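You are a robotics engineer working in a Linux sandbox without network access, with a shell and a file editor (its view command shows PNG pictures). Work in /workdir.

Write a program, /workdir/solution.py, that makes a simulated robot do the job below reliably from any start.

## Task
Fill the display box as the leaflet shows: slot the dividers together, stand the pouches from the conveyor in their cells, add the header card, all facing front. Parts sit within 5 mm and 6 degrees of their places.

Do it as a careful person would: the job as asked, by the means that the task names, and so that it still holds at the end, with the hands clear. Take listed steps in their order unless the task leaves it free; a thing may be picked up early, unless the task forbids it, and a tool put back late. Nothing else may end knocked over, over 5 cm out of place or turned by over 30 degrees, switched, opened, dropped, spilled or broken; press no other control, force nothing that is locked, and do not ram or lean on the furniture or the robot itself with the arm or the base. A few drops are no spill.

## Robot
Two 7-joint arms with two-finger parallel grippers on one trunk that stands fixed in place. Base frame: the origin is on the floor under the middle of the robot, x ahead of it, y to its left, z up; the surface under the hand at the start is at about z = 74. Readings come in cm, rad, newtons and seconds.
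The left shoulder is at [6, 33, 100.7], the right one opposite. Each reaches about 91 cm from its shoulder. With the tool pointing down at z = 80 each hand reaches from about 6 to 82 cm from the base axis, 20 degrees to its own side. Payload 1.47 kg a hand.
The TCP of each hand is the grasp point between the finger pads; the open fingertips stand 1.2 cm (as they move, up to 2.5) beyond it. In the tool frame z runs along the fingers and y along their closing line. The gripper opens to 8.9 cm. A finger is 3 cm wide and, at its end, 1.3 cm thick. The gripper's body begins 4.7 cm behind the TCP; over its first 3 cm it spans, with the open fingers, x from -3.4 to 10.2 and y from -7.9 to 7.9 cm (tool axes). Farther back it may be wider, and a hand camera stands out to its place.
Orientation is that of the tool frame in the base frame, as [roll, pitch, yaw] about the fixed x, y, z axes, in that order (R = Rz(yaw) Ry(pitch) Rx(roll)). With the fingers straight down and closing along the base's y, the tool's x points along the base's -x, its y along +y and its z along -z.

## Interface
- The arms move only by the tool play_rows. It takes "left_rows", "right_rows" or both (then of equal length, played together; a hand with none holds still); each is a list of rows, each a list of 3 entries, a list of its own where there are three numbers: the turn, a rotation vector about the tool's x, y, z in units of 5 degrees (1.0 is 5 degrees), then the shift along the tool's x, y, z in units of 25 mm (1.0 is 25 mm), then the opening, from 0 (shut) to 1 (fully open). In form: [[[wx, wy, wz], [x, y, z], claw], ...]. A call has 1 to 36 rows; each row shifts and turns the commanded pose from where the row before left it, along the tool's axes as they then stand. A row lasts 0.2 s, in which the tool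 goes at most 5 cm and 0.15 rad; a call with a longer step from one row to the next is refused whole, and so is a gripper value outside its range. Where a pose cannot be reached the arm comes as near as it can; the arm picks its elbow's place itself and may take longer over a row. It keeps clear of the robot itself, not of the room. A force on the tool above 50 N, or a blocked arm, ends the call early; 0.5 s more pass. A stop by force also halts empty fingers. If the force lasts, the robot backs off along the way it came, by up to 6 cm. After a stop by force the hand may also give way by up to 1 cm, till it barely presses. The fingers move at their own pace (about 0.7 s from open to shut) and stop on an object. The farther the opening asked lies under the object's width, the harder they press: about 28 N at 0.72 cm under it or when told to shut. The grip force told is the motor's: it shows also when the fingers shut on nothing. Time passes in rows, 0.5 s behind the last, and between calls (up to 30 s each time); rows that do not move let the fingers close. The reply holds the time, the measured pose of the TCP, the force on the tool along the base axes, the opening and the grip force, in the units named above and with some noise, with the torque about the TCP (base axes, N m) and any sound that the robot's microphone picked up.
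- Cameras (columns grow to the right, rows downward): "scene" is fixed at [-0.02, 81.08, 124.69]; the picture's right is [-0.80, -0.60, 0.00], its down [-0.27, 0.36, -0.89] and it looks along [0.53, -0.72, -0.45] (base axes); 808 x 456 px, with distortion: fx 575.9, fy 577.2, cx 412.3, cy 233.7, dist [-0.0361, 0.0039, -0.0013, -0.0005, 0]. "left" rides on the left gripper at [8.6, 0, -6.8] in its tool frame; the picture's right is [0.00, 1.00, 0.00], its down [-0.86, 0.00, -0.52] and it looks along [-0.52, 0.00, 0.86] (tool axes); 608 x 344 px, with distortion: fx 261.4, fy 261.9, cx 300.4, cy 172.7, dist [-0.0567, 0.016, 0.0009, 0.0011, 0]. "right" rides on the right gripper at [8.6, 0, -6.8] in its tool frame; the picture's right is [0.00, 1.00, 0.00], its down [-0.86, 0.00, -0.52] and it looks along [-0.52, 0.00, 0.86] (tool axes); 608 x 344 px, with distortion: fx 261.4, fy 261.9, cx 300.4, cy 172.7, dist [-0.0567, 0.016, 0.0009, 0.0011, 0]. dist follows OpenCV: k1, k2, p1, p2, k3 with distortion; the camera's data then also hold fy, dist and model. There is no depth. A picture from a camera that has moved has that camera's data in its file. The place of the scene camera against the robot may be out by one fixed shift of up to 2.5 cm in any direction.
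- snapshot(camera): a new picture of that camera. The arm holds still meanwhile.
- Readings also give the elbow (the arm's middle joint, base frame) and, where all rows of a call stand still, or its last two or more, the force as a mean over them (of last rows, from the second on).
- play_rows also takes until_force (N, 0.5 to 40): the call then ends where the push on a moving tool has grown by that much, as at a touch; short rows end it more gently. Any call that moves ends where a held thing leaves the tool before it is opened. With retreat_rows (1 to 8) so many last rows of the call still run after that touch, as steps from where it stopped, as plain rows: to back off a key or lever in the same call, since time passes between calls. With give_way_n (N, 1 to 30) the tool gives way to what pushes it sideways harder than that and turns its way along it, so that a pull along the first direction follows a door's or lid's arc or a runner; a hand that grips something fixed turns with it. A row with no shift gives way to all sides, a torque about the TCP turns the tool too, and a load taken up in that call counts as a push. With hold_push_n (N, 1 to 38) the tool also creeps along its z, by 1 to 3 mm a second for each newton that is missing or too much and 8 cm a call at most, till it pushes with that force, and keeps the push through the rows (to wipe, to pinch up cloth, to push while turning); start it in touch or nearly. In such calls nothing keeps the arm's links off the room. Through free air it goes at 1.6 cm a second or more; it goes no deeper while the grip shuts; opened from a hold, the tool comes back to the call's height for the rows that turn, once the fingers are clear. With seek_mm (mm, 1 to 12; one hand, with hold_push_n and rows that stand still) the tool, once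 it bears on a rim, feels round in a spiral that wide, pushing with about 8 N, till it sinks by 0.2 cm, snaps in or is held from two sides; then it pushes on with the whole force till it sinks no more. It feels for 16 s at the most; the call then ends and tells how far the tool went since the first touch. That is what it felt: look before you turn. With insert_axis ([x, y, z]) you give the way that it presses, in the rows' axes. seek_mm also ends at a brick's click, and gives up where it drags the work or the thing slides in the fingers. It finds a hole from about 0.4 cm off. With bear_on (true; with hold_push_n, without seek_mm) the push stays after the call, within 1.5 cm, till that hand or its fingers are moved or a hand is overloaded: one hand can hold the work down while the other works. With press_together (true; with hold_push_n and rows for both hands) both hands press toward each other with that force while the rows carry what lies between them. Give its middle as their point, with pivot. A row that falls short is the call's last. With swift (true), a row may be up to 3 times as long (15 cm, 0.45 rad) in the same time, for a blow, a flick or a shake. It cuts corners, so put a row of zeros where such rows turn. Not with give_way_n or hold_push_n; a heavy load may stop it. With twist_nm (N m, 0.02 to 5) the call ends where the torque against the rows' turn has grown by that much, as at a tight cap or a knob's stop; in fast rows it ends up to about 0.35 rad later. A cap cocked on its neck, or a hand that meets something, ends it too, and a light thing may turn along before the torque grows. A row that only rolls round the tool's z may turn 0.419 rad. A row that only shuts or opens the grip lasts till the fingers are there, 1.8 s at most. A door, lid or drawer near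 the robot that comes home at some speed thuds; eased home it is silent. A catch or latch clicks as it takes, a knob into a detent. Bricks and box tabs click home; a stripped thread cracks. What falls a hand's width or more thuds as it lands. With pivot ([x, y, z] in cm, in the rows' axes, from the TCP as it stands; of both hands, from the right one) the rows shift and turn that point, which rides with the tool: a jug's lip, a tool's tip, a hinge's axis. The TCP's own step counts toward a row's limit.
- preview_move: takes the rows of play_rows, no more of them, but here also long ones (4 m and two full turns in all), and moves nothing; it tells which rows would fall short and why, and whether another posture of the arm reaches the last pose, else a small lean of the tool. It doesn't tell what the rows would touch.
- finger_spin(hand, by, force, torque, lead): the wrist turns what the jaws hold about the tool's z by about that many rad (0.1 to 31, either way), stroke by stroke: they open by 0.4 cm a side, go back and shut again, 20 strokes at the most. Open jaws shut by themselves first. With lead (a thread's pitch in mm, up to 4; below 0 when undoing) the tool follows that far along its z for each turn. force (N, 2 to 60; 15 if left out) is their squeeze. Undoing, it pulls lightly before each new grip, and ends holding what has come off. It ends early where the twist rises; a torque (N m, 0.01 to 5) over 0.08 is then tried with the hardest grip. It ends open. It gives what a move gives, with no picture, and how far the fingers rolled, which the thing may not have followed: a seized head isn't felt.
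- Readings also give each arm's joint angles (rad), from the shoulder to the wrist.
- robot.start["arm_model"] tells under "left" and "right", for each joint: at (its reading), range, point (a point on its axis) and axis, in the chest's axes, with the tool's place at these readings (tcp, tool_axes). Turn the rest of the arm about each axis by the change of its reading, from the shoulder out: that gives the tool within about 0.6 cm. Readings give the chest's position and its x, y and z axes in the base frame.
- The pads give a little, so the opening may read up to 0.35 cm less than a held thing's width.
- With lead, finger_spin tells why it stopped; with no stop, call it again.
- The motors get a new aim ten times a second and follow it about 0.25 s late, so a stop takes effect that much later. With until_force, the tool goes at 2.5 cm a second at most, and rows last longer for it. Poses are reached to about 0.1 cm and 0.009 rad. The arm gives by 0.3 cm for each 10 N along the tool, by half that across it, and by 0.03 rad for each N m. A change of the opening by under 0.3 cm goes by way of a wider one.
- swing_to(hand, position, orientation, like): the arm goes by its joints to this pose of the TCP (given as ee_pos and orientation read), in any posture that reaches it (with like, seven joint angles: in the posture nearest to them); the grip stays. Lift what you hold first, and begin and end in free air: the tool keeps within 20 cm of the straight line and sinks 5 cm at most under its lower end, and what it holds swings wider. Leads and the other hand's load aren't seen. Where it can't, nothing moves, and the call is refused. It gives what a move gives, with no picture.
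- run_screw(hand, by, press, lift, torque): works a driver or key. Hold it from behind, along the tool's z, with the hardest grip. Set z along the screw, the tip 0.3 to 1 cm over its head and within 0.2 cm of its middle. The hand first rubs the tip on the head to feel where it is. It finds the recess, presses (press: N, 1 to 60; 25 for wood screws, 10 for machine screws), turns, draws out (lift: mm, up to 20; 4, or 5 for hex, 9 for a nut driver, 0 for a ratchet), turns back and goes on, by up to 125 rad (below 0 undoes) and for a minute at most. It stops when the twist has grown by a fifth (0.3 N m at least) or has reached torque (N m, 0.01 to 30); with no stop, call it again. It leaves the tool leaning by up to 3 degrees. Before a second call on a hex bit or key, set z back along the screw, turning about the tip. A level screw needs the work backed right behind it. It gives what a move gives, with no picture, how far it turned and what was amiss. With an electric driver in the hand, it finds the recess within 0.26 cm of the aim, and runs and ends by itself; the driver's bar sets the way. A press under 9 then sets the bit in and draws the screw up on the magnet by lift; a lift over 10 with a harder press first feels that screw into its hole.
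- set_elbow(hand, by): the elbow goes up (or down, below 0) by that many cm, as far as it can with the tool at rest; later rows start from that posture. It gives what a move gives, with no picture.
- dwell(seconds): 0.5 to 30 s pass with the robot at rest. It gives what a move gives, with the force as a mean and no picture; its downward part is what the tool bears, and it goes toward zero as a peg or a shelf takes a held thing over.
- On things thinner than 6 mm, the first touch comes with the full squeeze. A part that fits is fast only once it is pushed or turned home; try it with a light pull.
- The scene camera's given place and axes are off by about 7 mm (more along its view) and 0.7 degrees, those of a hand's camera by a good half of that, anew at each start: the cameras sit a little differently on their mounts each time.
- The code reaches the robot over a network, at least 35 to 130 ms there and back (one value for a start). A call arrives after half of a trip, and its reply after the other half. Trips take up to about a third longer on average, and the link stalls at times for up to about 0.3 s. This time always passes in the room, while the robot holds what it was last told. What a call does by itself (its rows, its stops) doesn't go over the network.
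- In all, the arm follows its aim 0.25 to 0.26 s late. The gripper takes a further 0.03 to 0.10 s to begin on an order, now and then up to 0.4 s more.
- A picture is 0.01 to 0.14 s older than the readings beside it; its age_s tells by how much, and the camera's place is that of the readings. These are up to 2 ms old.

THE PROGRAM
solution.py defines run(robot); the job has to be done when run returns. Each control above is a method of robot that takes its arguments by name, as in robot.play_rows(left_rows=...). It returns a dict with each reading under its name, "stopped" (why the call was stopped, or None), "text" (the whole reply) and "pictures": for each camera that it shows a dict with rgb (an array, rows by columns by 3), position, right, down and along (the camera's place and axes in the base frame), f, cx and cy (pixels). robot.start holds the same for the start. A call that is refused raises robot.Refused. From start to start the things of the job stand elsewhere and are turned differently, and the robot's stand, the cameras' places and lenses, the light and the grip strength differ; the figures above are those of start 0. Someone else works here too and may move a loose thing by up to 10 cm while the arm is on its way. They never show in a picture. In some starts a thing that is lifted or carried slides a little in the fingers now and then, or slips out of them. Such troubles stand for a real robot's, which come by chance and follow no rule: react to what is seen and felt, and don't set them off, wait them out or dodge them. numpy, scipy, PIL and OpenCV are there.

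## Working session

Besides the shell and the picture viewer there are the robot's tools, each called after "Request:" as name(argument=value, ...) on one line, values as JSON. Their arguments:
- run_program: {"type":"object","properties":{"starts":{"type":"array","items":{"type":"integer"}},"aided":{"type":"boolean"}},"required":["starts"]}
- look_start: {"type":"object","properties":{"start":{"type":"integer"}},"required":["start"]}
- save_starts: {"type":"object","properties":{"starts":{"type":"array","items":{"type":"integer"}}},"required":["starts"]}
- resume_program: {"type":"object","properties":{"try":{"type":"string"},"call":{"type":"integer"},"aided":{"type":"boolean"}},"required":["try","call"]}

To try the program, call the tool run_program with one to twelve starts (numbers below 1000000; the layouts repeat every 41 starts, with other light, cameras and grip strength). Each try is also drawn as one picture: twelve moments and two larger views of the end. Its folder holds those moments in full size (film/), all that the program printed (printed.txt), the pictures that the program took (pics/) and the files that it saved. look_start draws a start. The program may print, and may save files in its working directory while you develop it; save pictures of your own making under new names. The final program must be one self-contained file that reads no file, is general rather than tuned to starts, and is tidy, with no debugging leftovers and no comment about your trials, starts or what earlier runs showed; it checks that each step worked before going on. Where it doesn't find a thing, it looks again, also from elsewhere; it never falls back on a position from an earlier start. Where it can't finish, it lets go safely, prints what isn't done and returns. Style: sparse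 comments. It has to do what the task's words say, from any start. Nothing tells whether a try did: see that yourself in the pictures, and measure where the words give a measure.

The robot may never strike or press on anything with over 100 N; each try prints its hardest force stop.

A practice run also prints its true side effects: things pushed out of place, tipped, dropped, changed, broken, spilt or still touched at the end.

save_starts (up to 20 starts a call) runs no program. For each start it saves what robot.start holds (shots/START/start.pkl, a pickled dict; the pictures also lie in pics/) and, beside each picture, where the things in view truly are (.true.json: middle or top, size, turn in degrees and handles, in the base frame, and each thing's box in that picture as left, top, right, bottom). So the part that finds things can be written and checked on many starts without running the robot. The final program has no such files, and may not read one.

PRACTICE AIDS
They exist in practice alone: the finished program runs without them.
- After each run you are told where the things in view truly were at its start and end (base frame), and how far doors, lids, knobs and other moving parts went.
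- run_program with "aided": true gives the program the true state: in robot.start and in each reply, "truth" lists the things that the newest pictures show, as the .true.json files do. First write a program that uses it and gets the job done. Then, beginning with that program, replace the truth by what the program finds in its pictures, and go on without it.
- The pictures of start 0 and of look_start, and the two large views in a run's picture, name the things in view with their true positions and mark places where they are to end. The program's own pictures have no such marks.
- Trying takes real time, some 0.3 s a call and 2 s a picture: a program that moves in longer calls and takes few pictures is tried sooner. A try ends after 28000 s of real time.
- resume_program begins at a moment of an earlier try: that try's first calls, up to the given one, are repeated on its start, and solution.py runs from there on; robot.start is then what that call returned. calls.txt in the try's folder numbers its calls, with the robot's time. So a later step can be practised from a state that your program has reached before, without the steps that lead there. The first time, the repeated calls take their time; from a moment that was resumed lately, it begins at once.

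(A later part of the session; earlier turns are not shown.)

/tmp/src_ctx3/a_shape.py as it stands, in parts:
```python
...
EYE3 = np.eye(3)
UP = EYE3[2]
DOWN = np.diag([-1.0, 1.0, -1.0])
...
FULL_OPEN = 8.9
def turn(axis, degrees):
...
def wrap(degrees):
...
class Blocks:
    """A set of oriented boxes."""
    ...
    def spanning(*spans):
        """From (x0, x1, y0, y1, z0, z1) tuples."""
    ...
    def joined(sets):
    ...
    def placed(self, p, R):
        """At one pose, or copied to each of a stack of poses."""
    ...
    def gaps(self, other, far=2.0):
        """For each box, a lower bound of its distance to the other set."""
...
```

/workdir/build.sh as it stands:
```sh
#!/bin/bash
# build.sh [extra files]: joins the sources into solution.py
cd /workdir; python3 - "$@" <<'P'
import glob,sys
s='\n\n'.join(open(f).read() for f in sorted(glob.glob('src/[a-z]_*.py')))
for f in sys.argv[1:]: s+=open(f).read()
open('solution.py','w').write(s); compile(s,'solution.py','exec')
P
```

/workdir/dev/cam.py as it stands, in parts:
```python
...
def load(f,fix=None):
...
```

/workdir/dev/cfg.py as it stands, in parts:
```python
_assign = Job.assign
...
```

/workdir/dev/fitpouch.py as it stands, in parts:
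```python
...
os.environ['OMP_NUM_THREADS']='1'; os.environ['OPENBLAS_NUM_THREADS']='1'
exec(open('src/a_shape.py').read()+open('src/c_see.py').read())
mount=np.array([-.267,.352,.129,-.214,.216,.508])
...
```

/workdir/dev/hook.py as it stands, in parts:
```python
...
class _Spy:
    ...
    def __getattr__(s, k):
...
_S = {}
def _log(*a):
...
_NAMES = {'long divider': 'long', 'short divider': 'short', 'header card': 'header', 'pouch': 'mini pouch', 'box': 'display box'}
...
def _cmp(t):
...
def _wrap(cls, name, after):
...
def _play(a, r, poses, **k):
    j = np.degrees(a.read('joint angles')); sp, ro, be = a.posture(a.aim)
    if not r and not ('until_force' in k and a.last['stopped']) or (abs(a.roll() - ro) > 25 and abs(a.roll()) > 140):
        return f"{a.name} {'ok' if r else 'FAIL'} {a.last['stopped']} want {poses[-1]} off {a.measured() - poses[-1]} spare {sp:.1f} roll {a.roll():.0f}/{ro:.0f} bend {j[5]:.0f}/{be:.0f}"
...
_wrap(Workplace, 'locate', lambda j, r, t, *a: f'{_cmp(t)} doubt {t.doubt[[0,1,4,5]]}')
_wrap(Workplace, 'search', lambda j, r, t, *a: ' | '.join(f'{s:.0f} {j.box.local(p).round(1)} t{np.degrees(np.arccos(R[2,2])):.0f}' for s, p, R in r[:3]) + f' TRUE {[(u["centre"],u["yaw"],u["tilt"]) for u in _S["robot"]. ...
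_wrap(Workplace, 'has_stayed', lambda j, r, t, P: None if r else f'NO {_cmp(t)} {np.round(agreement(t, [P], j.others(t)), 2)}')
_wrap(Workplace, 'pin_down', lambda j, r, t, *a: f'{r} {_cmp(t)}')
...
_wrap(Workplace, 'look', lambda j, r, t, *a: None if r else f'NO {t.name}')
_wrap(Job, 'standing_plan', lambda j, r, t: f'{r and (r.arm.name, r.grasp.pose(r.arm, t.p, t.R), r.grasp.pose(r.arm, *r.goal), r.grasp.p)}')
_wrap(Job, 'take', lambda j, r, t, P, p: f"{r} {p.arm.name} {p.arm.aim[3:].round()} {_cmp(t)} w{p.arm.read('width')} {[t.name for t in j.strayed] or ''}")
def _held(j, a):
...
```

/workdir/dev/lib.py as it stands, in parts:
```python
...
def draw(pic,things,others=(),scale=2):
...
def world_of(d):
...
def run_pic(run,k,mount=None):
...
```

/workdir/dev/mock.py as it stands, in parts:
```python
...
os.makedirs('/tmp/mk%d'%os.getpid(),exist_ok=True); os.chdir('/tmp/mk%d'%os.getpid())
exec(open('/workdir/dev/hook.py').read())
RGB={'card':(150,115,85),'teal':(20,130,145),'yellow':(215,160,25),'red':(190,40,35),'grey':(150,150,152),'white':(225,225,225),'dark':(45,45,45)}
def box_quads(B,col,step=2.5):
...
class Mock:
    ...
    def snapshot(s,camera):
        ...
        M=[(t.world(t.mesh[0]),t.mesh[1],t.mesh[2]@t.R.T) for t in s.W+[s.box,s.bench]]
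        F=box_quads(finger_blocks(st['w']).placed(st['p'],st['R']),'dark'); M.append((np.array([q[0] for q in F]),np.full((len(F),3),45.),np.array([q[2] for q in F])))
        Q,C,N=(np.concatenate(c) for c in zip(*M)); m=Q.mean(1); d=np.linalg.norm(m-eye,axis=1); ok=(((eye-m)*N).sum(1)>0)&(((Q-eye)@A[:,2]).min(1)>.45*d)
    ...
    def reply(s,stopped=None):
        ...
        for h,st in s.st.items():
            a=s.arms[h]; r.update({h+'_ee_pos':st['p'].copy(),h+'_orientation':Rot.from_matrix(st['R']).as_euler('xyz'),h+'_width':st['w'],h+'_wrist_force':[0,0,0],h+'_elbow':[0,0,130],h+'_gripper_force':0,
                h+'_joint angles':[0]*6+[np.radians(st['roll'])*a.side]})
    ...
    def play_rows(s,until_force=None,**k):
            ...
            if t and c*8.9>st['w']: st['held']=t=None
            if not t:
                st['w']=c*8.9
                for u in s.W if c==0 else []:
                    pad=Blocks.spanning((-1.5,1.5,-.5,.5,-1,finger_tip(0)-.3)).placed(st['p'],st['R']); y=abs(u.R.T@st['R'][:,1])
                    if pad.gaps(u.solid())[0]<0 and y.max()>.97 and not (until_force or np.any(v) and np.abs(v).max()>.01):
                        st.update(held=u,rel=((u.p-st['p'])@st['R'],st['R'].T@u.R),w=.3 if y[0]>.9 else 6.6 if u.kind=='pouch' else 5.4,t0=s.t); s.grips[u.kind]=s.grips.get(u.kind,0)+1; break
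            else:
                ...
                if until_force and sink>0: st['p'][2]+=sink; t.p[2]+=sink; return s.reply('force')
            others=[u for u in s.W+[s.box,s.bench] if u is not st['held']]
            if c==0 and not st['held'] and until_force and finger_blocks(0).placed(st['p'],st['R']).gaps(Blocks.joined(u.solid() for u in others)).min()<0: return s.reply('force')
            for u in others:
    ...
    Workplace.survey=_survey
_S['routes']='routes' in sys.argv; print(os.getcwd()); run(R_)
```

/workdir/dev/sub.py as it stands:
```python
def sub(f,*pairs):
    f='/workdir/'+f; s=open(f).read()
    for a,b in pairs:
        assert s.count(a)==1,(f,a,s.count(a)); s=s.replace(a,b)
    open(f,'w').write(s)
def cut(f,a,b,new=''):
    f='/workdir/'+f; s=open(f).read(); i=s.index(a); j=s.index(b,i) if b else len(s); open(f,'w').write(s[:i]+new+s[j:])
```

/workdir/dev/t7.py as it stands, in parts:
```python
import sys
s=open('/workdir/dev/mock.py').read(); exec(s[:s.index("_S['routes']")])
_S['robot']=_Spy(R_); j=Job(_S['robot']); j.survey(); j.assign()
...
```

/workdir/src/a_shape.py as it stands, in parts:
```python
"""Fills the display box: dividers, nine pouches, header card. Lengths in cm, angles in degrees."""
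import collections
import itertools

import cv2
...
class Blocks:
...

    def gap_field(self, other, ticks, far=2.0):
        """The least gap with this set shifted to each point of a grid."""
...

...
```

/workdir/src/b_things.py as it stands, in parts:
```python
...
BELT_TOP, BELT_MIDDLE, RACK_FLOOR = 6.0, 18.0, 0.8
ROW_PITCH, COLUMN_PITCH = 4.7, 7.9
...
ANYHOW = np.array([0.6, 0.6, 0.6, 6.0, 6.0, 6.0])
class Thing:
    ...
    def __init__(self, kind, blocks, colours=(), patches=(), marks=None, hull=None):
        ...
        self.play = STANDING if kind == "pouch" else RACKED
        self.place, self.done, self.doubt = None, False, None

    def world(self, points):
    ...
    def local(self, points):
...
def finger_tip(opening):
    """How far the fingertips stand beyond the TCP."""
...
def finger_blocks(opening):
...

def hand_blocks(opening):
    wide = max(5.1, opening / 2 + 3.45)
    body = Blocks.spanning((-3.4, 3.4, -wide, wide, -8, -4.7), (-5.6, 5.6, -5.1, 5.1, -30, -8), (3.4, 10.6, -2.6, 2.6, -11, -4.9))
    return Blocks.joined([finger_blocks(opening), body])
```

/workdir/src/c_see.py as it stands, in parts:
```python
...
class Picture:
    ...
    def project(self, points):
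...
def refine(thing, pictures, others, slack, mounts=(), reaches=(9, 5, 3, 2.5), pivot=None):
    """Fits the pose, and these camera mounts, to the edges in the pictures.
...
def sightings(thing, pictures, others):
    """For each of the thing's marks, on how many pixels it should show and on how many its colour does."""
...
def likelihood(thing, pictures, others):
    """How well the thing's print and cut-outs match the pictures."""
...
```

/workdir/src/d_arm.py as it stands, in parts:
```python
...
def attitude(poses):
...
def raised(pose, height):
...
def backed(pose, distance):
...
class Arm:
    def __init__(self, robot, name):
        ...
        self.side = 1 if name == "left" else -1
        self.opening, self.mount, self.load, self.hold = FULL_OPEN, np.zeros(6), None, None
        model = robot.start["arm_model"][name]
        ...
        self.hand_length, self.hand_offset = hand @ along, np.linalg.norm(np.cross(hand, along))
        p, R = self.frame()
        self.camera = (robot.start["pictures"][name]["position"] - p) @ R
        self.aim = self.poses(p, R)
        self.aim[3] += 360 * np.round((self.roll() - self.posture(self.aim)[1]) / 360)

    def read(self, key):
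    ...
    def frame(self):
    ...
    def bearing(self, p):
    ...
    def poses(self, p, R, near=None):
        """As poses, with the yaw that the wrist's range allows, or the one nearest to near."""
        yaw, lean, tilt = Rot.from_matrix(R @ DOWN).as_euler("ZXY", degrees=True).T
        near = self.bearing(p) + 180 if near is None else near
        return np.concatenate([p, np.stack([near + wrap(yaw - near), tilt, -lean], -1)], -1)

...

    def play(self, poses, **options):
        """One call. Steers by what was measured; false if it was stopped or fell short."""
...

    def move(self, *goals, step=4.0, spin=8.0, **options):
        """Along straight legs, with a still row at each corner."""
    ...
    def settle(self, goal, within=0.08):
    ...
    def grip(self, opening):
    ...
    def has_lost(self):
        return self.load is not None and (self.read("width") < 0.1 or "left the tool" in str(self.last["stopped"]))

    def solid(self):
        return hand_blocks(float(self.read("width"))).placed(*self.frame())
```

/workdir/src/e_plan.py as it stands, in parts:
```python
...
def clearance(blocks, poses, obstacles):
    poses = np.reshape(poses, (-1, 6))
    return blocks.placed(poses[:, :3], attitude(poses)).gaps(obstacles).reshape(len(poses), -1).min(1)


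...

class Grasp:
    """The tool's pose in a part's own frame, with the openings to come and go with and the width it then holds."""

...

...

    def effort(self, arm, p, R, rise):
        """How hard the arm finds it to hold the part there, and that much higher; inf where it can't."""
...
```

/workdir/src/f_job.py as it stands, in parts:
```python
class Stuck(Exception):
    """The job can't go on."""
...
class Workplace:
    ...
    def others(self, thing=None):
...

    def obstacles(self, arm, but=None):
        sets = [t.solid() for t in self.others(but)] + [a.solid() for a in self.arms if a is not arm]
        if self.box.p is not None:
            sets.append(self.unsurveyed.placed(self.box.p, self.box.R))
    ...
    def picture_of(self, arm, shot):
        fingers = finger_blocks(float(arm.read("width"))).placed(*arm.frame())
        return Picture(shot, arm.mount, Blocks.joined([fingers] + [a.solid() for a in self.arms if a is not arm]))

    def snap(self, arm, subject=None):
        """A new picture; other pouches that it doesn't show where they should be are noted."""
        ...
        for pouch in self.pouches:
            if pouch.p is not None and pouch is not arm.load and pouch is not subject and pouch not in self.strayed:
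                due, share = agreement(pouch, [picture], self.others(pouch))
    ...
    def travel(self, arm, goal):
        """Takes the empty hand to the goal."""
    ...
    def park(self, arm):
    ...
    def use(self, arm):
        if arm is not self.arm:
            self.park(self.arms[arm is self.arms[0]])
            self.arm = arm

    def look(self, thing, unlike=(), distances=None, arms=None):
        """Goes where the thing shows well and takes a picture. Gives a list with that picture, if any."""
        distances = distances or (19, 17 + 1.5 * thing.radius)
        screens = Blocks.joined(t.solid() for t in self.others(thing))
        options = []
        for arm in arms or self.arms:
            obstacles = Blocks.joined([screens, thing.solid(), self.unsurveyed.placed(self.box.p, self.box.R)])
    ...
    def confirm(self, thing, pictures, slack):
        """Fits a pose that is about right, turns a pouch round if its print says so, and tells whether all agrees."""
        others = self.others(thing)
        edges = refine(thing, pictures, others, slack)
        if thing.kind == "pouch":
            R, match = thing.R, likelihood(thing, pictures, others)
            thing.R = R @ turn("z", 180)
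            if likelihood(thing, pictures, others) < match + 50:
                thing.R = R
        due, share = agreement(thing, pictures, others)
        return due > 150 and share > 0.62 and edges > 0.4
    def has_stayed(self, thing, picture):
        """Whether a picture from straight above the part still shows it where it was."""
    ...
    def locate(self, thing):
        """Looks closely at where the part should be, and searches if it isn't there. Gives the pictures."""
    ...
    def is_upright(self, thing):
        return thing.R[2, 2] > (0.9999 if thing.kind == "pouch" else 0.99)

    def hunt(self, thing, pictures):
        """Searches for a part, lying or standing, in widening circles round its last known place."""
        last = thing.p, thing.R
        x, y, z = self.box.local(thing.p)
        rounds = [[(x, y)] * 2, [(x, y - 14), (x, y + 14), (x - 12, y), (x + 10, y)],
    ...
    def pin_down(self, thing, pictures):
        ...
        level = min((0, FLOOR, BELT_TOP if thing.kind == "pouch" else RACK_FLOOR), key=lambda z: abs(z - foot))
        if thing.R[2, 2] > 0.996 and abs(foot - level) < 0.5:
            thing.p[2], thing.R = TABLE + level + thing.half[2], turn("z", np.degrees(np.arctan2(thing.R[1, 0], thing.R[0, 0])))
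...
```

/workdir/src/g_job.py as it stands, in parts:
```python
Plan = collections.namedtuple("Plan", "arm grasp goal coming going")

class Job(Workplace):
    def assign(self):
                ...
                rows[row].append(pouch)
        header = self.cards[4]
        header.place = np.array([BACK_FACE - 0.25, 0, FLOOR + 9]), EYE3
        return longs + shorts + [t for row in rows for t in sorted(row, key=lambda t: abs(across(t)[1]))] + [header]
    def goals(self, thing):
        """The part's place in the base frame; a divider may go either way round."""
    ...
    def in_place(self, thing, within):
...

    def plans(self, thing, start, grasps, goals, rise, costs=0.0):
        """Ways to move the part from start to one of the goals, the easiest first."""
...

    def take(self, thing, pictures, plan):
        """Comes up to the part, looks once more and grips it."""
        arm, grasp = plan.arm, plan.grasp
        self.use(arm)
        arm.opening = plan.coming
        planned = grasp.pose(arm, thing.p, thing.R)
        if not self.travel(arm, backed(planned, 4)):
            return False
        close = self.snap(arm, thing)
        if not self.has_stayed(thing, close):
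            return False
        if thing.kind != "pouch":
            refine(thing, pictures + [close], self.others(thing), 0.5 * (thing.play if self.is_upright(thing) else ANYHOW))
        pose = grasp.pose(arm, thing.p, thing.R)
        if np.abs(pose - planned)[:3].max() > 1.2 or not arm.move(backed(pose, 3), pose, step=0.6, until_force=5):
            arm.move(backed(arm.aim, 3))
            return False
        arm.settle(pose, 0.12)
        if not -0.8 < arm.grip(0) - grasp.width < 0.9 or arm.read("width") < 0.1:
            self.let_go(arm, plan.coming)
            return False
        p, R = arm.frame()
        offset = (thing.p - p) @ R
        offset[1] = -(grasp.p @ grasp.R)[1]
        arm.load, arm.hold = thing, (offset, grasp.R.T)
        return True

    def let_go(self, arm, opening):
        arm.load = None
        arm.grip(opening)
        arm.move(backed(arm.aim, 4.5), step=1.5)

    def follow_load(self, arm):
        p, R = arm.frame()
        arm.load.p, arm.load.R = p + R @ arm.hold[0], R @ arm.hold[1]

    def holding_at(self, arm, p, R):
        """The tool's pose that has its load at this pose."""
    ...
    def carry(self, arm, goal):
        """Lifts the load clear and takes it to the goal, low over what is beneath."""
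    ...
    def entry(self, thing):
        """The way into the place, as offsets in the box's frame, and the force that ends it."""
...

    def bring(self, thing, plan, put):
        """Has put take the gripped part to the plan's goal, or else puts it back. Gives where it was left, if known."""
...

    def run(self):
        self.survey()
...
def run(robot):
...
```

```bash
cd /workdir && python3 - <<'P'
exec(open('/workdir/dev/sub.py').read())
sub('src/a_shape.py',("import collections\nimport itertools","import collections\nimport copy\nimport itertools"),
('''    def gap_field(self''','''    def room(self, p, R, other):
        """The least gap with this set at each of a stack of poses."""
        return self.placed(p, R).gaps(other).reshape(-1, len(self.centre)).min(1)

    def gap_field(self'''))
sub('src/b_things.py',('''def hand_blocks(opening):
    wide = max(5.1, opening / 2 + 3.45)
    body = Blocks.spanning((-3.4, 3.4, -wide, wide, -8, -4.7), (-5.6, 5.6, -5.1, 5.1, -30, -8), (3.4, 10.6, -2.6, 2.6, -11, -4.9))
    return Blocks.joined([finger_blocks(opening), body])''','''def wrist_blocks(opening):
    wide = max(5.1, opening / 2 + 3.45)
    return Blocks.spanning((-3.4, 3.4, -wide, wide, -8, -4.7), (-5.6, 5.6, -5.1, 5.1, -30, -8), (3.4, 10.6, -2.6, 2.6, -11, -4.9))


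def hand_blocks(opening):
    return Blocks.joined([finger_blocks(opening), wrist_blocks(opening)])'''),
("        self.place, self.done, self.doubt = None, False, None","        self.home, self.place, self.done, self.doubt = None, None, False, None"))
sub('src/d_arm.py',('''        yaw, lean, tilt = Rot.from_matrix(R @ DOWN).as_euler("ZXY", degrees=True).T
        near = self.bearing(p) + 180 if near is None else near
        return np.concatenate([p, np.stack([near + wrap(yaw - near), tilt, -lean], -1)], -1)''',
'''        yaw, tilt, lean = np.degrees([np.arctan2(-R[..., 0, 1], R[..., 1, 1]), np.arctan2(R[..., 2, 0], -R[..., 2, 2]),
                                      -np.arcsin(np.clip(R[..., 2, 1], -1, 1))])
        near = self.bearing(p) + 180 if near is None else near
        return np.concatenate([p, np.stack([near + wrap(yaw - near), tilt, lean], -1)], -1)'''),
('''    def play(self''','''    def effort(self, poses, rise=3):
        """How hard the arm finds it to work at these poses and to draw back or up from them; inf where it can't."""
        strain = self.strain(np.array([poses, backed(poses, 4), raised(poses, rise)]))
        down = -attitude(poses)[..., 2, 2]
        return np.where((strain.max(0) < 0) & (down > 0.25), 0.5 * np.maximum(strain + 3, 0).sum(0) + 2 * (1 - down), np.inf)

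    def play(self'''),
("        self.opening, self.mount, self.load, self.hold = FULL_OPEN, np.zeros(6), None, None","        self.opening, self.mount = FULL_OPEN, np.zeros(6)\n        self.load, self.hold, self.held_width = None, None, 0"),
('''self.read("width") < 0.1 or "left the tool"''','''self.read("width") < max(0.1, self.held_width - 1.5)\n                                          or "left the tool"'''),
('''        return hand_blocks(float(self.read("width"))).placed(*self.frame())''','''        p, R = self.frame()
        wrist, elbow = p - self.hand_length * R[:, 2], self.read("elbow")
        axes = np.linalg.svd([elbow - wrist])[2].T
        forearm = Blocks.spanning((-self.fore / 2 - 6, self.fore / 2 + 6, -7, 7, -7, 7)).placed((wrist + elbow) / 2, axes)
        return Blocks.joined([hand_blocks(float(self.read("width"))).placed(p, R), forearm])'''))
sub('src/e_plan.py',("    return blocks.placed(poses[:, :3], attitude(poses)).gaps(obstacles).reshape(len(poses), -1).min(1)","    return blocks.room(poses[:, :3], attitude(poses), obstacles)"))
cut('src/e_plan.py','class Grasp:',None,'''class Grasps:
    """Poses of the tool in a part's own frame, from rows of (p, R, cost), and the width that the fingers then hold.

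    openings: those to come with, widest first. plunge: how much deeper to go, till the fingertips touch.
    """

    def __init__(self, rows, width, openings, plunge=0.0):
        self.p, self.R, self.cost = (np.array(column) for column in zip(*rows))
        self.width, self.openings, self.plunge = width, openings, plunge

    def __getitem__(self, k):
        some = copy.copy(self)
        some.p, some.R, some.cost = self.p[k], self.R[k], self.cost[k]
        return some

    def frames(self, p, R):
        return p + (R @ self.p[..., None])[..., 0], R @ self.R

    def poses(self, arm, p, R):
        return arm.poses(*self.frames(p, R))

    def opening(self, p, R, obstacles, margin=0.2):
        """For each, the widest opening with which the hand can come to the part there; 0 if there is none."""
        p, R = self.frames(p, R)
        shut = hand_blocks(self.width).room(p, R, obstacles) > margin - 0.18
        return shut * np.max([w * (np.min([hand_blocks(w).room(p - d * R[..., 2], R, obstacles) for d in (0, 2, 4)], 0) > margin)
                              for w in self.openings], 0)


def pinch(point, inward, tilt, yaw, depth):
    """The tool's pose with its fingers on both faces, that deep over the edge at point; inward is an angle from down."""
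    R = turn("x", inward) @ attitude([yaw, tilt, 0])
    depth -= np.sin(np.radians(abs(tilt)))
    return point - turn("x", inward) @ UP * depth / 2 + R[:, 2] * (depth / 2 / np.cos(np.radians(tilt)) - finger_tip(0)), R


def top_pinches(thing):
    """The grasps with which a part goes into its place."""
    pouch = thing.kind == "pouch"
    sides = (0, -1.7, 1.7) if pouch else np.arange(-2, 3) * ROW_PITCH
    rows = [(*pinch(np.array([0, y, thing.half[2]]), 0, tilt, yaw, depth), 0.05 * abs(tilt) + 2 * bool(y) + 0.1 * abs(y) + 3 - depth)
            for y, tilt, yaw, depth in itertools.product(sides, range(-35, 36, 5), (90, 270), (1.55,) if pouch else (3.2, 1.9))
            if abs(y) < thing.half[1] - 1.5]
    return Grasps(rows, 0.3, (3.5, 2.2) if pouch else (2.0, 1.4))


def edge_pinches(thing):
    """The fingers on both faces: anywhere round a card's edge, or on a corner of a pouch's seal."""
    _, y, z = thing.half
    if thing.kind == "pouch":
        spots = [((0, s * y, z + 0.1), -90 * s) for s in (-1, 1)] + [((0, s * (y - 0.6), z), 0) for s in (-1, 1)]
    else:
        spots = [((0, u, s * z), 90 - 90 * s) for s in (-1, 1) for u in np.linspace(0.8 - y, y - 0.8, 9)]
        spots += [((0, s * y, v), -90 * s) for s in (-1, 1) for v in np.linspace(0.8 - z, z - 0.8, int(z))]
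    rows = [(*pinch(np.array(point), inward, tilt, yaw, depth), 0.03 * abs(tilt) + 0.1 * np.linalg.norm(point) + 3 - depth)
            for (point, inward), tilt, yaw, depth
            in itertools.product(spots, range(-60, 61, 15), (90, 270), (1.7,) if thing.kind == "pouch" else (3, 1.7))]
    return Grasps(rows, 0.3, (3.5, 2.2, 1.4))


def clamps(width, closing, spots, depths, openings, plunge=0.0):
    """The fingers on two opposite sides of a part that is that wide along its closing axis, from all round."""
    base = {"x": turn("z", 90), "y": EYE3, "z": turn("x", 90)}[closing]
    rows = []
    for spot, depth, flip, angle in itertools.product(spots, depths, (0, 180), range(0, 360, 15)):
        R = base @ turn("y", angle) @ turn("z", flip)
        if not plunge or abs(R[0, 2]) > (0.99 if depth < 0.5 else 0.7):
            rows.append((spot + R[:, 2] * (depth - finger_tip(width)), R, 3 - depth + 0.1 * np.linalg.norm(spot)))
    return Grasps(rows, width, openings, plunge)


def rescue_grasps(thing):
    """Sets of grasps for a part that has fallen."""
    sets = [edge_pinches(thing)]
    if thing.kind == "pouch":
        sets.append(clamps(6.6, "y", [z * UP for z in (-3, -1, 1)], (0.1, 0.6, 1.5), (FULL_OPEN, 7.8)))
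        sets.append(clamps(3.2, "x", [-3.2 * UP], (0.4, 1.5), (5.5, 4.4)))
    elif "divider" in thing.kind:
        spots = [y * EYE3[1] for y in np.linspace(1 - thing.half[1], thing.half[1] - 1, 11)]
        sets.append(clamps(2 * thing.half[2], "z", spots, (-0.35, 0.3, 1.2), (6.8, 6.2), 0.8))
    return [grasps[wrist_blocks(grasps.width).room(grasps.p, grasps.R, thing.blocks) > 0.3] for grasps in sets]
''')
sub('src/f_job.py',('''        if arm is not self.arm:
            self.park(self.arms[arm is self.arms[0]])
            self.arm = arm
''','''        self.arm = arm
        if self.partner(arm).load is None:
            self.park(self.partner(arm))
'''),
('''    def obstacles(self, arm, but=None):
        sets = [t.solid() for t in self.others(but)] + [a.solid() for a in self.arms if a is not arm]
''','''    def partner(self, arm):
        return self.arms[arm is self.arms[0]]

    def holder(self):
        return next((arm for arm in self.arms if arm.load), None)

    def surroundings(self, thing, hands=()):
        """All but the thing, with those of these hands that hold something."""
        return Blocks.joined([t.solid() for t in self.others(thing)] + [arm.solid() for arm in hands if arm.load])

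    def obstacles(self, arm, but=None):
        sets = [self.surroundings(but), self.partner(arm).solid()]
'''),
("Blocks.joined([fingers] + [a.solid() for a in self.arms if a is not arm]))","Blocks.joined([fingers, self.partner(arm).solid()]))"),
("pouch is not arm.load and pouch is not subject and","pouch not in (subject, *(a.load for a in self.arms)) and"),
("        screens = Blocks.joined(t.solid() for t in self.others(thing))\n        options = []\n        for arm in arms or self.arms:","        screens = self.surroundings(thing, self.arms)\n        options = []\n        for arm in arms or [arm for arm in self.arms if not arm.load]:"),
('''        if thing.kind == "pouch":
            R, match = thing.R, likelihood(thing, pictures, others)
            thing.R = R @ turn("z", 180)
            if likelihood(thing, pictures, others) < match + 50:
                thing.R = R
''','''        if thing.kind == "pouch" or "divider" in thing.kind and slack is ANYHOW:
            R, match = thing.R, likelihood(thing, pictures, others)
            thing.R = R @ turn("z" if thing.kind == "pouch" else "y", 180)
            if likelihood(thing, pictures, others) < match + 20:
                thing.R = R
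'''),
("turns a pouch round if its print says so","turns the part round if its print or slots say so"),
('''        last = thing.p, thing.R
        x, y, z''','''        if self.holder():
            self.holder().play([self.holder().aim])
            if not self.holder().has_lost():
                raise Stuck(f"a {thing.name} can't be seen in the hand")
            self.let_go(self.holder(), FULL_OPEN)
        last = thing.p, thing.R
        x, y, z'''),
('''    def look(self, thing''','''    def let_go(self, arm, opening):
        arm.load = None
        arm.grip(opening)
        arm.move(backed(arm.aim, 4.5), step=1.5)

    def look(self, thing'''),
("        if thing.R[2, 2] > 0.996 and abs(foot - level) < 0.5:","        if thing.R[2, 2] > 0.996 and abs(foot - level) < 0.5 and not self.holder():"),
("        return thing.R[2, 2] > (0.9999 if","        return not self.holder() and thing.R[2, 2] > (0.9999 if"),
)
cut('src/g_job.py','    def plans(self','    def take(self','''    def endings(self, thing, arm):
        """The grasps with which this arm can put the part in its place: (grasps, costs, openings, goal) for each way round."""
        grasps, rise = top_pinches(thing), self.entry(thing)[0][0][2] + 2
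        for goal in self.goals(thing):
            going = grasps.opening(*goal, self.surroundings(thing))
            cost = grasps.cost + arm.effort(grasps.poses(arm, *goal), rise)
            able = (going > 0) & np.isfinite(cost)
            if able.any():
                yield grasps[able], cost[able], np.minimum(going[able], 2.2), goal

    def beginnings(self, thing, arm, grasps, whim):
        """For each grasp, the cost of taking the part with it, and the opening to come with."""
        cost = arm.effort(grasps.poses(arm, thing.p, thing.R)) + 0.5 * (arm is not self.arm)
        coming, able = np.zeros(len(cost)), np.isfinite(cost)
        coming[able] = grasps[able].opening(thing.p, thing.R, self.surroundings(thing, self.arms))
        return np.where(coming > 0, cost + whim * self.rng.random(len(cost)), np.inf), coming

    def direct_plan(self, thing, whim):
        """The easiest way to take the part and put it in its place with one hand. whim varies the choice."""
        plans = []
        for arm in (arm for arm in self.arms if not arm.load):
            for grasps, ending, going, goal in self.endings(thing, arm):
                cost, coming = self.beginnings(thing, arm, grasps, whim)
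                cost += ending + 0.003 * np.abs(grasps.poses(arm, *goal) - grasps.poses(arm, thing.p, thing.R))[:, 3:].sum(1)
                k = cost.argmin()
                plans += [Plan(cost[k], arm, grasps[k], coming[k], going[k], goal, self.insert)] * bool(np.isfinite(cost[k]))
        return min(plans, key=lambda plan: plan.cost, default=None)

    def meeting_effort(self, arm, poses):
        """As the arm's effort, for a tool that has to come from its own side."""
        return arm.effort(poses) + 8 * np.maximum(0.4 + arm.side * attitude(poses)[..., 1, 2], 0)

    def offers(self, thing, arm):
        """Free poses, low and not over the box, in which the arm could hold a part out to the other one; and their costs."""
        n = 5000
        p = self.rng.uniform([-8, -40, 10], [22, 40, 30], (n, 3))
        poses = arm.poses(self.box.world(p), attitude(self.rng.uniform([0, -65, -65], [360, 65, 65], (n, 3))))
        cost = self.meeting_effort(arm, poses) + 0.12 * p[:, 2] + 2 * ((p[:, 0] < 13) & (np.abs(p[:, 1]) < 18))
        best = np.argsort(cost)[:900]
        best = best[clearance(hand_blocks(FULL_OPEN), poses[best], self.surroundings(thing)) > 1.9]
        return poses[best], cost[best]

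    def first_grasps(self, thing, arm, whim):
        """The best ways to pick up a fallen part, as (cost, grasp, opening)."""
        if arm.load:
            R = arm.hold[1].T
            return [(0, Grasps([(-R @ arm.hold[0], R, 0)], arm.held_width, ())[0], arm.held_width + 1.5)]
        ways = []
        for grasps in rescue_grasps(thing):
            cost, coming = self.beginnings(thing, arm, grasps, whim)
            cost += grasps.cost
            ways += [(cost[k], grasps[k], coming[k]) for k in np.argsort(cost)[:16] if np.isfinite(cost[k])]
        return ways

    def relay_plan(self, thing, whim):
        """A way to pick the part up with one hand and hold it out so that the other can put it in its place."""
        options, fixed = [], self.surroundings(thing)
        for arm in self.arms:
            taker, (poses, offering) = self.partner(arm), self.offers(thing, arm)
            for (cost, grasp, opening), (seconds, ending, _, _) in itertools.product(
                    self.first_grasps(thing, arm, whim), self.endings(thing, taker)):
                R = attitude(poses) @ grasp.R.T
                p = poses[:, :3] - R @ grasp.p
                apart = seconds.opening(np.zeros(3), EYE3, hand_blocks(opening).placed(grasp.p, grasp.R), 0.6) > 0
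                for k in [k for k in np.argsort(ending) if apart[k]][:18:3]:
                    total = cost + ending[k] + offering + self.meeting_effort(taker, seconds[k].poses(taker, p, R))
                    options += [(Plan(total[i], arm, grasp, opening, opening, (p[i], R[i]), self.offer), seconds[k])
                                for i in np.argsort(total)[:6] if np.isfinite(total[i])]
        for plan, second in sorted(options, key=lambda option: option[0].cost):
            if thing.blocks.room(*plan.goal, fixed)[0] > 1.9 and second.opening(*plan.goal, fixed, 1.5)[0]:
                return plan
        return None

''')
cut('src/g_job.py','    def take(self','    def follow_load(self','''    def take(self, thing, pictures, plan):
        """Comes up to the part, looks once more and grips it. A hand that held it out lets go."""
        arm, grasp = plan.arm, plan.grasp
        self.use(arm)
        arm.opening = plan.coming
        planned = grasp.poses(arm, thing.p, thing.R)
        if not self.travel(arm, backed(planned, 4)):
            return False
        close = self.snap(arm, thing)
        if not self.has_stayed(thing, close):
            return False
        if thing.kind != "pouch":
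            refine(thing, pictures + [close], self.others(thing), 0.5 * (thing.play if self.is_upright(thing) else ANYHOW))
        pose = grasp.poses(arm, thing.p, thing.R)
        if np.abs(pose - planned)[:3].max() > 1.2 or not arm.move(backed(pose, 3), pose, step=0.6, until_force=5):
            arm.move(backed(arm.aim, 3))
            return False
        arm.settle(pose, 0.12)
        if grasp.plunge:
            arm.move(backed(arm.aim, -grasp.plunge), step=0.1, until_force=4)
        arm.held_width = arm.grip(0)
        if not max(0.1, 0.7 * grasp.width) < arm.held_width < grasp.width + 0.9:
            self.let_go(arm, plan.coming)
            return False
        p, R = arm.frame()
        offset = (thing.p - p) @ R
        offset[1] = -(grasp.p @ grasp.R)[1]
        giver = self.holder()
        arm.load, arm.hold = thing, (offset, grasp.R.T)
        if giver:
            self.let_go(giver, giver.held_width + 1.5)
            self.park(giver)
        return True

''')
cut('src/g_job.py','    def bring(self','    def run(self','''    def offer(self, arm, goal):
        return self.carry(arm, self.holding_at(arm, *goal))

    def put_aside(self, arm):
        """Stands the load where it came from, or else on a free spot of the belt. Gives that pose, or None."""
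        thing, n = arm.load, 200
        p = self.box.world(np.c_[np.full(n, BELT_MIDDLE), self.rng.uniform(-45, 40, n), np.full(n, BELT_TOP + thing.half[2])])
        spots = [thing.home, *zip(p, turn("z", self.rng.uniform(-60, 60, n)))]
        fixed, hand = self.surroundings(thing), hand_blocks(arm.held_width + 2)
        for spot in spots:
            pose = self.holding_at(arm, *spot)
            if (np.isfinite(arm.effort(pose)) and clearance(hand, pose, fixed)[0] > 0.2
                    and thing.blocks.room(spot[0] + 2.5 * UP, spot[1], fixed)[0] > 0.3):
                return spot if self.stand(arm, spot) else None
        return None

    def bring(self, thing, plan):
        """Takes the gripped part to the plan's goal, or else puts it aside. Gives where it then is, if known."""
        arm, origin = plan.arm, (thing.p, thing.R)
        left_at = plan.goal if plan.put(arm, plan.goal) else None
        if left_at is None and not arm.has_lost():
            left_at = self.put_aside(arm)
        if left_at is None and not arm.has_lost():
            raise Stuck(f"a {thing.name} can't be put down")
        self.follow_load(arm)
        if left_at is plan.goal and plan.put == self.offer:
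            return left_at
        if left_at is None and plan.put == self.insert:
            left_at = next((spot for spot in (plan.goal, origin) if np.linalg.norm((spot[0] - thing.p)[:2]) < 1.5), None)
        self.let_go(arm, plan.going)
        if left_at is not None:
            thing.p, thing.R = left_at
        return left_at

    def fit(self, thing):
        """Gets one part into its place, whatever it takes on the way."""
        pictures, misses = self.locate(thing), 0
        for attempt in range(14):
            if self.in_place(thing, min(0.28 + 0.03 * attempt, 0.4)):
                return
            while self.strayed and not self.holder():
                self.locate(self.strayed[0])
            plan = self.direct_plan(thing, misses) or self.relay_plan(thing, misses)
            if plan is None:
                raise Stuck(f"a {thing.name} can't be reached")
            if not plan.arm.load and not self.take(thing, pictures, plan):
                pictures, misses = self.locate(thing), misses + 1
                continue
            left_at = self.bring(thing, plan)
            if left_at is plan.goal and plan.put == self.insert and "divider" in thing.kind:
                if self.press_home(plan.arm, thing):
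                    return
                left_at = None
            pictures = self.hunt(thing, []) if left_at is None else self.locate(thing)
            if plan.arm.load:
                p, R = plan.arm.frame()
                plan.arm.hold = (thing.p - p) @ R, R.T @ thing.R
        raise Stuck(f"a {thing.name} won't go into its place")

''')
sub('src/g_job.py',('"arm grasp goal coming going"','"cost arm grasp coming going goal put"'),
("        header = self.cards[4]\n","        for thing in self.cards + self.pouches:\n            thing.home = thing.p, thing.R\n        header = self.cards[4]\n"))
cut('dev/hook.py',"_wrap(Job, 'standing_plan'","_wrap(Job, 'take'","""_wrap(Job, 'relay_plan', lambda j, r, t, w: f'{r and (round(r.cost,1), r.arm.name, r.grasp.width, r.grasp.poses(r.arm, t.p, t.R)[3:].round(), r.grasp.poses(r.arm, *r.goal).round(), r.grasp.p)}'.replace('array','').replace('np.float64',''))
_wrap(Job, 'put_aside', lambda j, r, a: f'{r and j.box.local(r[0])}')
""")
sub('dev/hook.py',("w{p.arm.read('width')} {[t","w{p.arm.held_width} {[t"))
sub('dev/mock.py',("w=.3 if y[0]>.9 else 6.6 if u.kind=='pouch' else 5.4,t0=s.t)","w=(3.2 if u.kind=='pouch' and u.local(st['p']+2*st['R'][:,2])[2]<1 else .3) if y[0]>.9 else 6.6 if u.kind=='pouch' else 5.4,t0=s.t)"),
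("            if not t:\n","            o=s.st['left' if h=='right' else 'right']\n            if not t:\n"),
("pad=Blocks.spanning((-1.5,1.5,-.5,.5,-1,finger_tip(0)-.3))","pad=Blocks.spanning((-1.5,1.5,-.5,.5,-1,finger_tip(0)-.5))"),
("            if c==0 and not st['held'] and until_force and finger_blocks(0)","            if Blocks.joined([hand_blocks(st['w']).placed(st['p'],st['R'])]).gaps(hand_blocks(o['w']).placed(o['p'],o['R'])).min()<0: print('!! HANDS')\n            if not st['held'] and until_force and finger_blocks(st['w'])"),
("Blocks.joined(u.solid() for u in others)).min()<0","Blocks.joined(u.solid() for u in others if c==0 or u is s.bench)).min()<0"),
("others=[u for u in s.W+[s.box,s.bench] if u is not st['held']]","others=[u for u in s.W+[s.box,s.bench] if u is not st['held']]; st['P']=P"),
("h+'_elbow':[0,0,130]","h+'_elbow':[8,42*a.side,130]"),
("        F=box_quads(finger_blocks(st['w']).placed(st['p'],st['R']),'dark');","        o=s.st['left' if camera=='right' else 'right']; F=box_quads(Blocks.joined([finger_blocks(st['w']).placed(st['p'],st['R']),hand_blocks(o['w']).placed(o['p'],o['R'])]),'dark');"),
("_S['routes']=","if os.environ.get('ONLY'):\n    _assign=Job.assign; Job.assign=lambda j:[t for k,t in enumerate(_assign(j)) if str(k) in os.environ['ONLY'].split(',')]\n_S['routes']="))
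P
cat > dev/mk.sh <<'P'
#!/bin/bash
timeout 560 python3 /workdir/dev/mock.py "$@" 2>&1 | grep -v ' lower \|^ *$' | sed 's/doubt.*\] \[/[/; s/  */ /g' | cut -c1-${W:-200} | uniq | tail -${N:-22}
P
chmod +x dev/mk.sh; (ONLY=4 dev/mk.sh 4 pouch@1:3,-45,0,140,99 > /tmp/a.txt &  ONLY=2 dev/mk.sh 6 short@1:2.4,-21.5,2.7,-49,90 > /tmp/b.txt; wait; cat /tmp/a.txt /tmp/b.txt)
```

```text
/tmp/mk4260
 5.9 c2 p0 elbow {'hand': 'left', 'by': 30} [8, 42, 130]
 12.9 c6 p2 locate red pouch at [18. 18.5 11.5] y-84 t0 ERR [ 0.02 0. -0. ] dy-0 T0 [2.3s]
 17.6 c10 p3 take True left [96. 0. -0.] red pouch at [18. 18.5 11.5] y-84 t0 ERR [ 0.02 0. -0. ] dy-0 T0 w0.3 [0.5s]
 21.2 c12 p3 play left FAIL the held thing left the tool want [51.7 2.1 93.3 90. -0. 0. ] off [ 2.31 11.41 1.71 -0. 0. 0. ] spare 16.8 roll -68/-68 bend 0/62 [0.2s]
 21.2 c12 p3 carry False red pouch at [ 7. 3.5 14.6] y-90 t0 ERR [-10.99 -3.99 3.06] dy3 T0 w0.0 [0.5s]
 21.2 c12 p3 has_lost SLIP red pouch after 3.6 s, moved [-11.01 -14.99 3.06] [0.0s]
 26.8 c18 p5 search TRUE [([50.0, -35.0, 75.25], -310, 99)] [0.3s]
 36.6 c26 p9 search TRUE [([50.0, -35.0, 75.25], -310, 99)] [0.6s]
 64.0 c46 p17 search 476 [ 3.1 -45.1 1. ] t97 | 475 [ 3. -45.2 1.1] t95 | 451 [ 4.2 -46.3 1. ] t75 TRUE [([50.0, -35.0, 75.25], -310, 99)] [9.8s]
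 69.9 c51 p19 pin_down True red pouch at [ 3. -45. 1.3] y50 t99 ERR [0. 0. 0.] dy-0 T99 [2.2s]
 69.9 c51 p19 relay_plan ((7.8), 'right', 6.6, ([140., 39., -0.]), ([ 47., -28., 91., 97., -31., -11.]), ([-1.55, -0. , -0.11])) [4.0s]
 77.8 c55 p20 take True right [140. 39. -0.] red pouch at [ 3. -45. 1.3] y50 t99 ERR [0. 0. 0.] dy-0 T99 w6.6 [0.6s]
 82.4 c57 p20 carry True red pouch at [ -0.3 -37.1 16.4] y7 t31 ERR [ 0. -0. -0.] dy0 T31 w6.6 [0.1s]
 90.4 c61 p22 pin_down True red pouch at [ -0.4 -37.1 16.3] y7 t31 ERR [-0.01 -0.06 -0.1 ] dy0 T31 [0.6s]
 90.4 c61 p22 locate red pouch at [ -0.4 -37.1 16.3] y7 t31 ERR [-0.01 -0.06 -0.1 ] dy0 T31 [1.2s]
 100.2 c68 p23 take True left [193. -12. -29.] red pouch at [ -0.4 -37.1 16.3] y7 t31 ERR [-0.01 -0.06 -0.1 ] dy0 T31 w0.3 [0.5s]
 105.2 c70 p23 carry True red pouch at [ 4.7 -7.9 12.8] y-90 t0 ERR [ 0. -0. -0.12] dy0 T0 w0.3 [0.2s]
 119.4 c81 p26 locate red pouch at [ 4.7 -7.9 5.8] y-90 t0 ERR [ 0.01 0. -0. ] dy0 T0 [1.5s]
 124.7 c82 p26 END cpu 39
/tmp/mk4261
 0.0 c1 p0 elbow {'hand': 'left', 'by': 30} [8, 42, 130]
 12.7 c6 p2 locate short divider at [ -3. -27. 3.6] y-90 t0 ERR [-0. -0. 0.] dy0 T0 [2.5s]
 23.3 c11 p3 take True left [90. -0. -0.] short divider at [ -3. -27. 3.6] y-90 t0 ERR [-0. -0. 0.] dy-0 T0 w0.3 [1.2s]
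 26.9 c13 p3 play left FAIL the held thing left the tool want [ 52. 18.95 86.15 180. -0. 0. ] off [ -5.09 -23.67 -3.04 -22.5 -0. -0. ] spare 16.3 roll 20/20 bend 0/48 [0.1s]
 26.9 c13 p3 carry False short divider at [ -5.1 -19.7 7.1] y-23 t0 ERR [-7.49 1.78 4.21] dy116 T90 w0.0 [0.6s]
 26.9 c13 p3 has_lost SLIP short divider after 3.6 s, moved [-2.09 7.28 3.51] [0.0s]
 33.9 c19 p5 search 221 [ 2.3 -21.3 2.8] t79 | 219 [ 2.5 -21.3 2.9] t88 | 217 [ 2.6 -21.1 2.6] t89 TRUE [([54.4, -6.5, 76.85], -139, 90), ([55.0, -12.0, 77.55], -90, 0)] [1.9s]
 38.1 c23 p7 pin_down True short divider at [ 2.4 -21.5 2.9] y41 t90 ERR [-0. 0. 0.01] dy-180 T90 [2.2s]
 38.1 c23 p7 relay_plan ((6.1), 'left', (5.5), ([41., -0., 0.]), ([ 46., -7., 86., 155., 5., -52.]), ([-0.91, -3.45, -0. ])) [5.4s]
 47.3 c28 p8 take True left [41. -0. 0.] short divider at [ 2.4 -21.5 2.9] y41 t90 ERR [-0. 0. 0.01] dy-180 T90 w5.4 [1.0s]
!! HIT short divider -2.6 [57. -4.2 78. 41. -0. 0.1] short divider
!! HIT short divider -1.6 [57. -4.2 79. 41. -0. 0.1] short divider
!! HIT short divider -0.6 [57. -4.2 80. 41. -0. 0.1] short divider
 54.3 c30 p8 carry True short divider at [ -3.1 -23.5 11.9] y159 t38 ERR [-0. 0.01 0.01] dy-180 T142 w5.4 [0.4s]
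 58.9 c34 p10 pin_down True short divider at [ -3.1 -23.5 11.8] y-21 t38 ERR [-0. -0. 0.] dy0 T142 [1.4s]
 58.9 c34 p10 locate short divider at [ -3.1 -23.5 11.8] y-21 t38 ERR [-0. -0. 0.] dy0 T142 [2.6s]
 70.9 c41 p11 take True right [161. -11. 38.] short divider at [ -3.1 -23.5 11.9] y-21 t38 ERR [ 0.01 -0. 0.02] dy0 T142 w0.3 [0.9s]
 78.5 c43 p11 carry True short divider at [ 0. 3.9 10.1] y180 t0 ERR [-0.01 -0.01 0.01] dy-0 T180 w0.3 [0.3s]
 99.1 c58 p12 END cpu 27
```

```bash
cd /workdir && cat > dev/t12.py <<'P'
exec(open('/workdir/dev/data.py').read())
ims=[]
for run,ks,i,pos,yaw in (('015_start6',(32,33,34,35),4,[54.6,-6.6,76.75],-139),('013_start0',(28,29,30,31),3,None,3)):
    P=[run_pic(run,k) for k in ks]; W,F=world_of(P[-1].d); t=W[i]
    if pos is None: pos=[u['centre'] for u in P[-1].d['truth'] if u['tilt']==90][0]
    O=[u for u in W+F if u is not t and u.p is not None]
    t.p=np.array(pos); t.R=turn('z',yaw+90)@turn('y',90); print(refine(t,P,O,ANYHOW),t.p-pos)
    for p in P:
        R=t.R; a=likelihood(t,[p],O); s=sightings(t,[p],O); t.R=R@turn('y',180); b=likelihood(t,[p],O); s2=sightings(t,[p],O); t.R=R
        print(run,round(a-b),(s[1]/(s[0]+1e-9))[t.chance<.2],(s2[1]/(s2[0]+1e-9))[t.chance<.2])
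    for p in P[2:]:
        u0=np.clip(p.project(t.p)-[130,100],0,p.size-[260,200]).astype(int); ims.append(draw(p,[t],O,2)[2*u0[1]:2*u0[1]+400,2*u0[0]:2*u0[0]+520])
cv2.imwrite('/tmp/m.png',np.vstack([np.hstack(ims[:2]),np.hstack(ims[2:])]))
P
python3 dev/t12.py
```

```text
0.9201995012468828 [ 0.03  0.07 -0.06]
015_start6 72 [1.   0.03 1.   0.02 0.   0.   0.   0.  ] [0. 0. 0. 0. 1. 1. 1. 1.]
015_start6 69 [1.   0.2  1.   0.09 0.   0.   0.   0.  ] [0. 0. 0. 0. 1. 1. 1. 1.]
015_start6 562 [0.01 0.   0.32 0.   0.   0.   0.   0.  ] [0. 0. 0. 0. 1. 1. 1. 1.]
015_start6 156 [0.99 0.74 0.75 0.01 0.   0.   0.   0.  ] [0. 0. 0. 0. 1. 1. 1. 1.]
0.8939759036144578 [-0.05  0.14 -0.15]
013_start0 -134 [1. 1. 1. 1. 0. 0. 0. 0.] [0.   0.   0.   0.   0.17 0.01 0.4  0.02]
013_start0 28 [0.01 0.   0.   0.   0.   0.   0.   0.  ] [0.   0.   0.   0.   0.22 0.   0.27 0.  ]
013_start0 -609 [1. 1. 1. 1. 0. 0. 0. 0.] [0.   0.   0.   0.   0.25 0.   0.02 0.  ]
013_start0 -544 [1. 1. 1. 1. 0. 0. 0. 0.] [0.   0.   0.   0.   0.   0.   0.09 0.  ]
```

View /tmp/m.png

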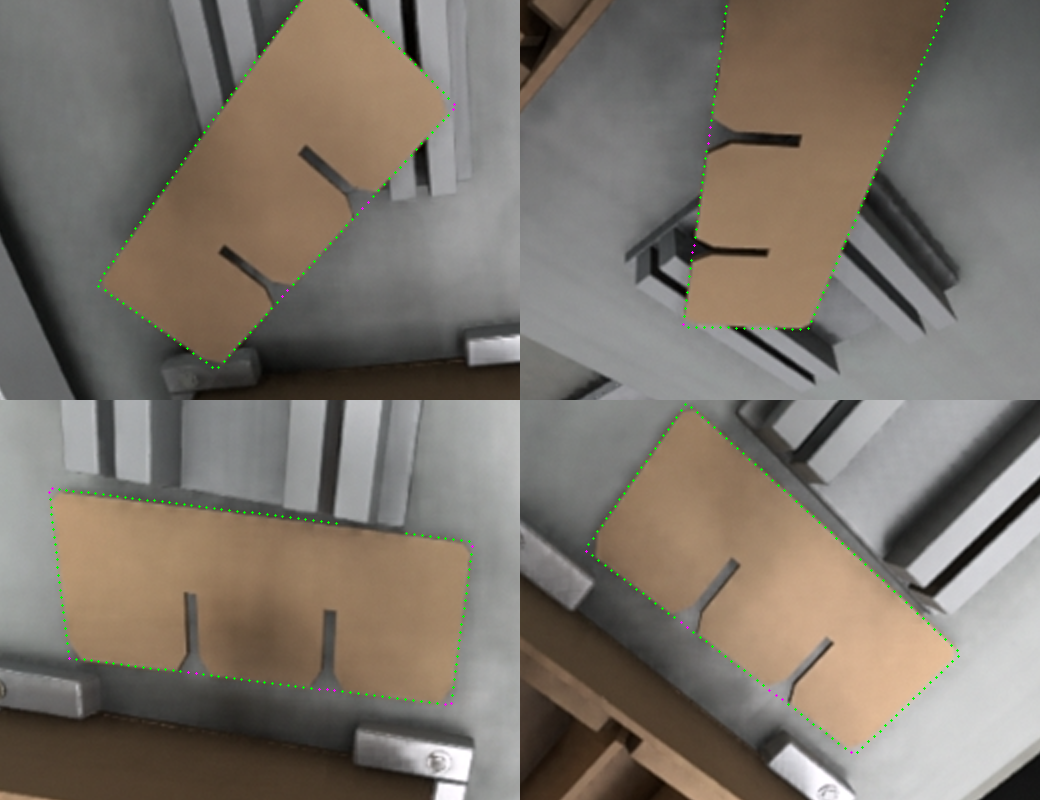

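```bash
cd /workdir && cat > dev/inject.py <<'P'

# ---- practice only: let go on purpose during a carry ----
_CFG = dict(chance=0.5, only=None, salt=0, times=(2.0, 5.8), kinds='lsph')
_I = dict(rng=None, at=None, tried=set())
_carry = Job.carry
def _carry2(j, arm, goal):
    if _I['rng'] is None: _I['rng'] = np.random.default_rng([int(abs(v) * 100) for v in j.robot.start['left_ee_pos']] + [_CFG['salt']])
    if id(arm.load) not in _I['tried'] and arm.load.kind[0] in _CFG['kinds']:
        _I['tried'].add(id(arm.load))
        if _I['rng'].random() < _CFG['chance']: _I['at'] = _S['gt'] + _I['rng'].uniform(*_CFG['times'])
    r = _carry(j, arm, goal); _I['at'] = None
    return r
Job.carry = _carry2
def _rows(s, **kw):
    f = _Spy.__getattr__(s, 'play_rows'); key = [k for k in kw if k.endswith('_rows')][0]; rows = kw[key]
    if _I['at'] is not None and _I['at'] < s.t + .2 * len(rows) + .5:
        i = int(np.clip((_I['at'] - s.t) / .2 - 1, 0, len(rows) - 1)); _I['at'] = None; _log('DROP on purpose')
        f(**{key: rows[:i] + [[w, v, .13] for w, v, c in rows[i:i + 3]]})
        return dict(f(**{key: [[[0] * 3, [0] * 3, 0]]}), stopped='the held thing left the tool')
    return f(**kw)
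_Spy.play_rows = _rows
_fit = Job.fit
def _fit2(j, t):
    try: _fit(j, t); _log('FITTED', _cmp(t))
    except Stuck as e:
        _log('STUCK', e, _cmp(t))
        for a in j.arms:
            if a.load: j.let_go(a, 8.9)
        if 'divider' in t.kind and _CFG['only'] is None and _CFG.get('strict'): raise
Job.fit = _fit2
_assign = Job.assign
Job.assign = lambda j: [t for k, t in enumerate(_assign(j)) if _CFG['only'] is None or k in _CFG['only']]
P
cat > dev/cfg.py <<'P'
_CFG.update(chance=1, only=[0,2,4,5,6])
P
python3 - <<'P'
exec(open('/workdir/dev/sub.py').read())
cut('dev/hook.py',"_wrap(Workplace, 'search'","_wrap(Workplace, 'has_stayed'","""def _odd(t):
    b = _S['job'].box; o = []
    for u in _S['robot'].truth:
        q = b.local(np.array(u['centre']))
        if _NAMES[t.kind] in u['name'] and (u['tilt'] > 4 or not any(v is not t and v.p is not None and np.linalg.norm(v.p - u['centre']) < 1 for v in _S['job'].cards + _S['job'].pouches)): o.append(f"{q.round(1)} y{u['yaw']:.0f} T{u['tilt']}")
    return o
_wrap(Workplace, 'search', lambda j, r, t, *a: ' | '.join(f'{s:.0f} {j.box.local(p).round(1)} t{np.degrees(np.arccos(R[2,2])):.0f}' for s, p, R in r[:2]) + f' TRUE {_odd(t)}')
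""")
sub('dev/hook.py',("    if not r and not ('until_force' in k and a.last['stopped']) or","    if not r and 'left the tool' not in str(a.last['stopped']) and not ('until_force' in k and a.last['stopped']) or"))
P
cat > dev/log.sh <<'P'
#!/bin/bash
# log.sh run: the lines that tell of drops and recovery
for r in /workdir/runs/$1*; do echo "== $(basename $r)"; grep -v '^ *$' $r/printed.txt | grep -v " lower \| carry \| locate \|take True.* w0\.[23][0-9]* *\[\|find_delivered\| elbow \|fit_box\|DROP on${X:+\|$X}" | sed 's/doubt.*\] \[/[/; s/ \[[0-9.]*s\]$//; s/  */ /g; s/ divider at//; s/ pouch at//; s/^ *[0-9.]* c[0-9]* //; s/\[ /[/g' | cut -c1-${W:-170} | tail -${N:-45}; done
P
chmod +x dev/log.sh; ./build.sh dev/hook.py dev/inject.py dev/cfg.py
```

```text
(no output)
```

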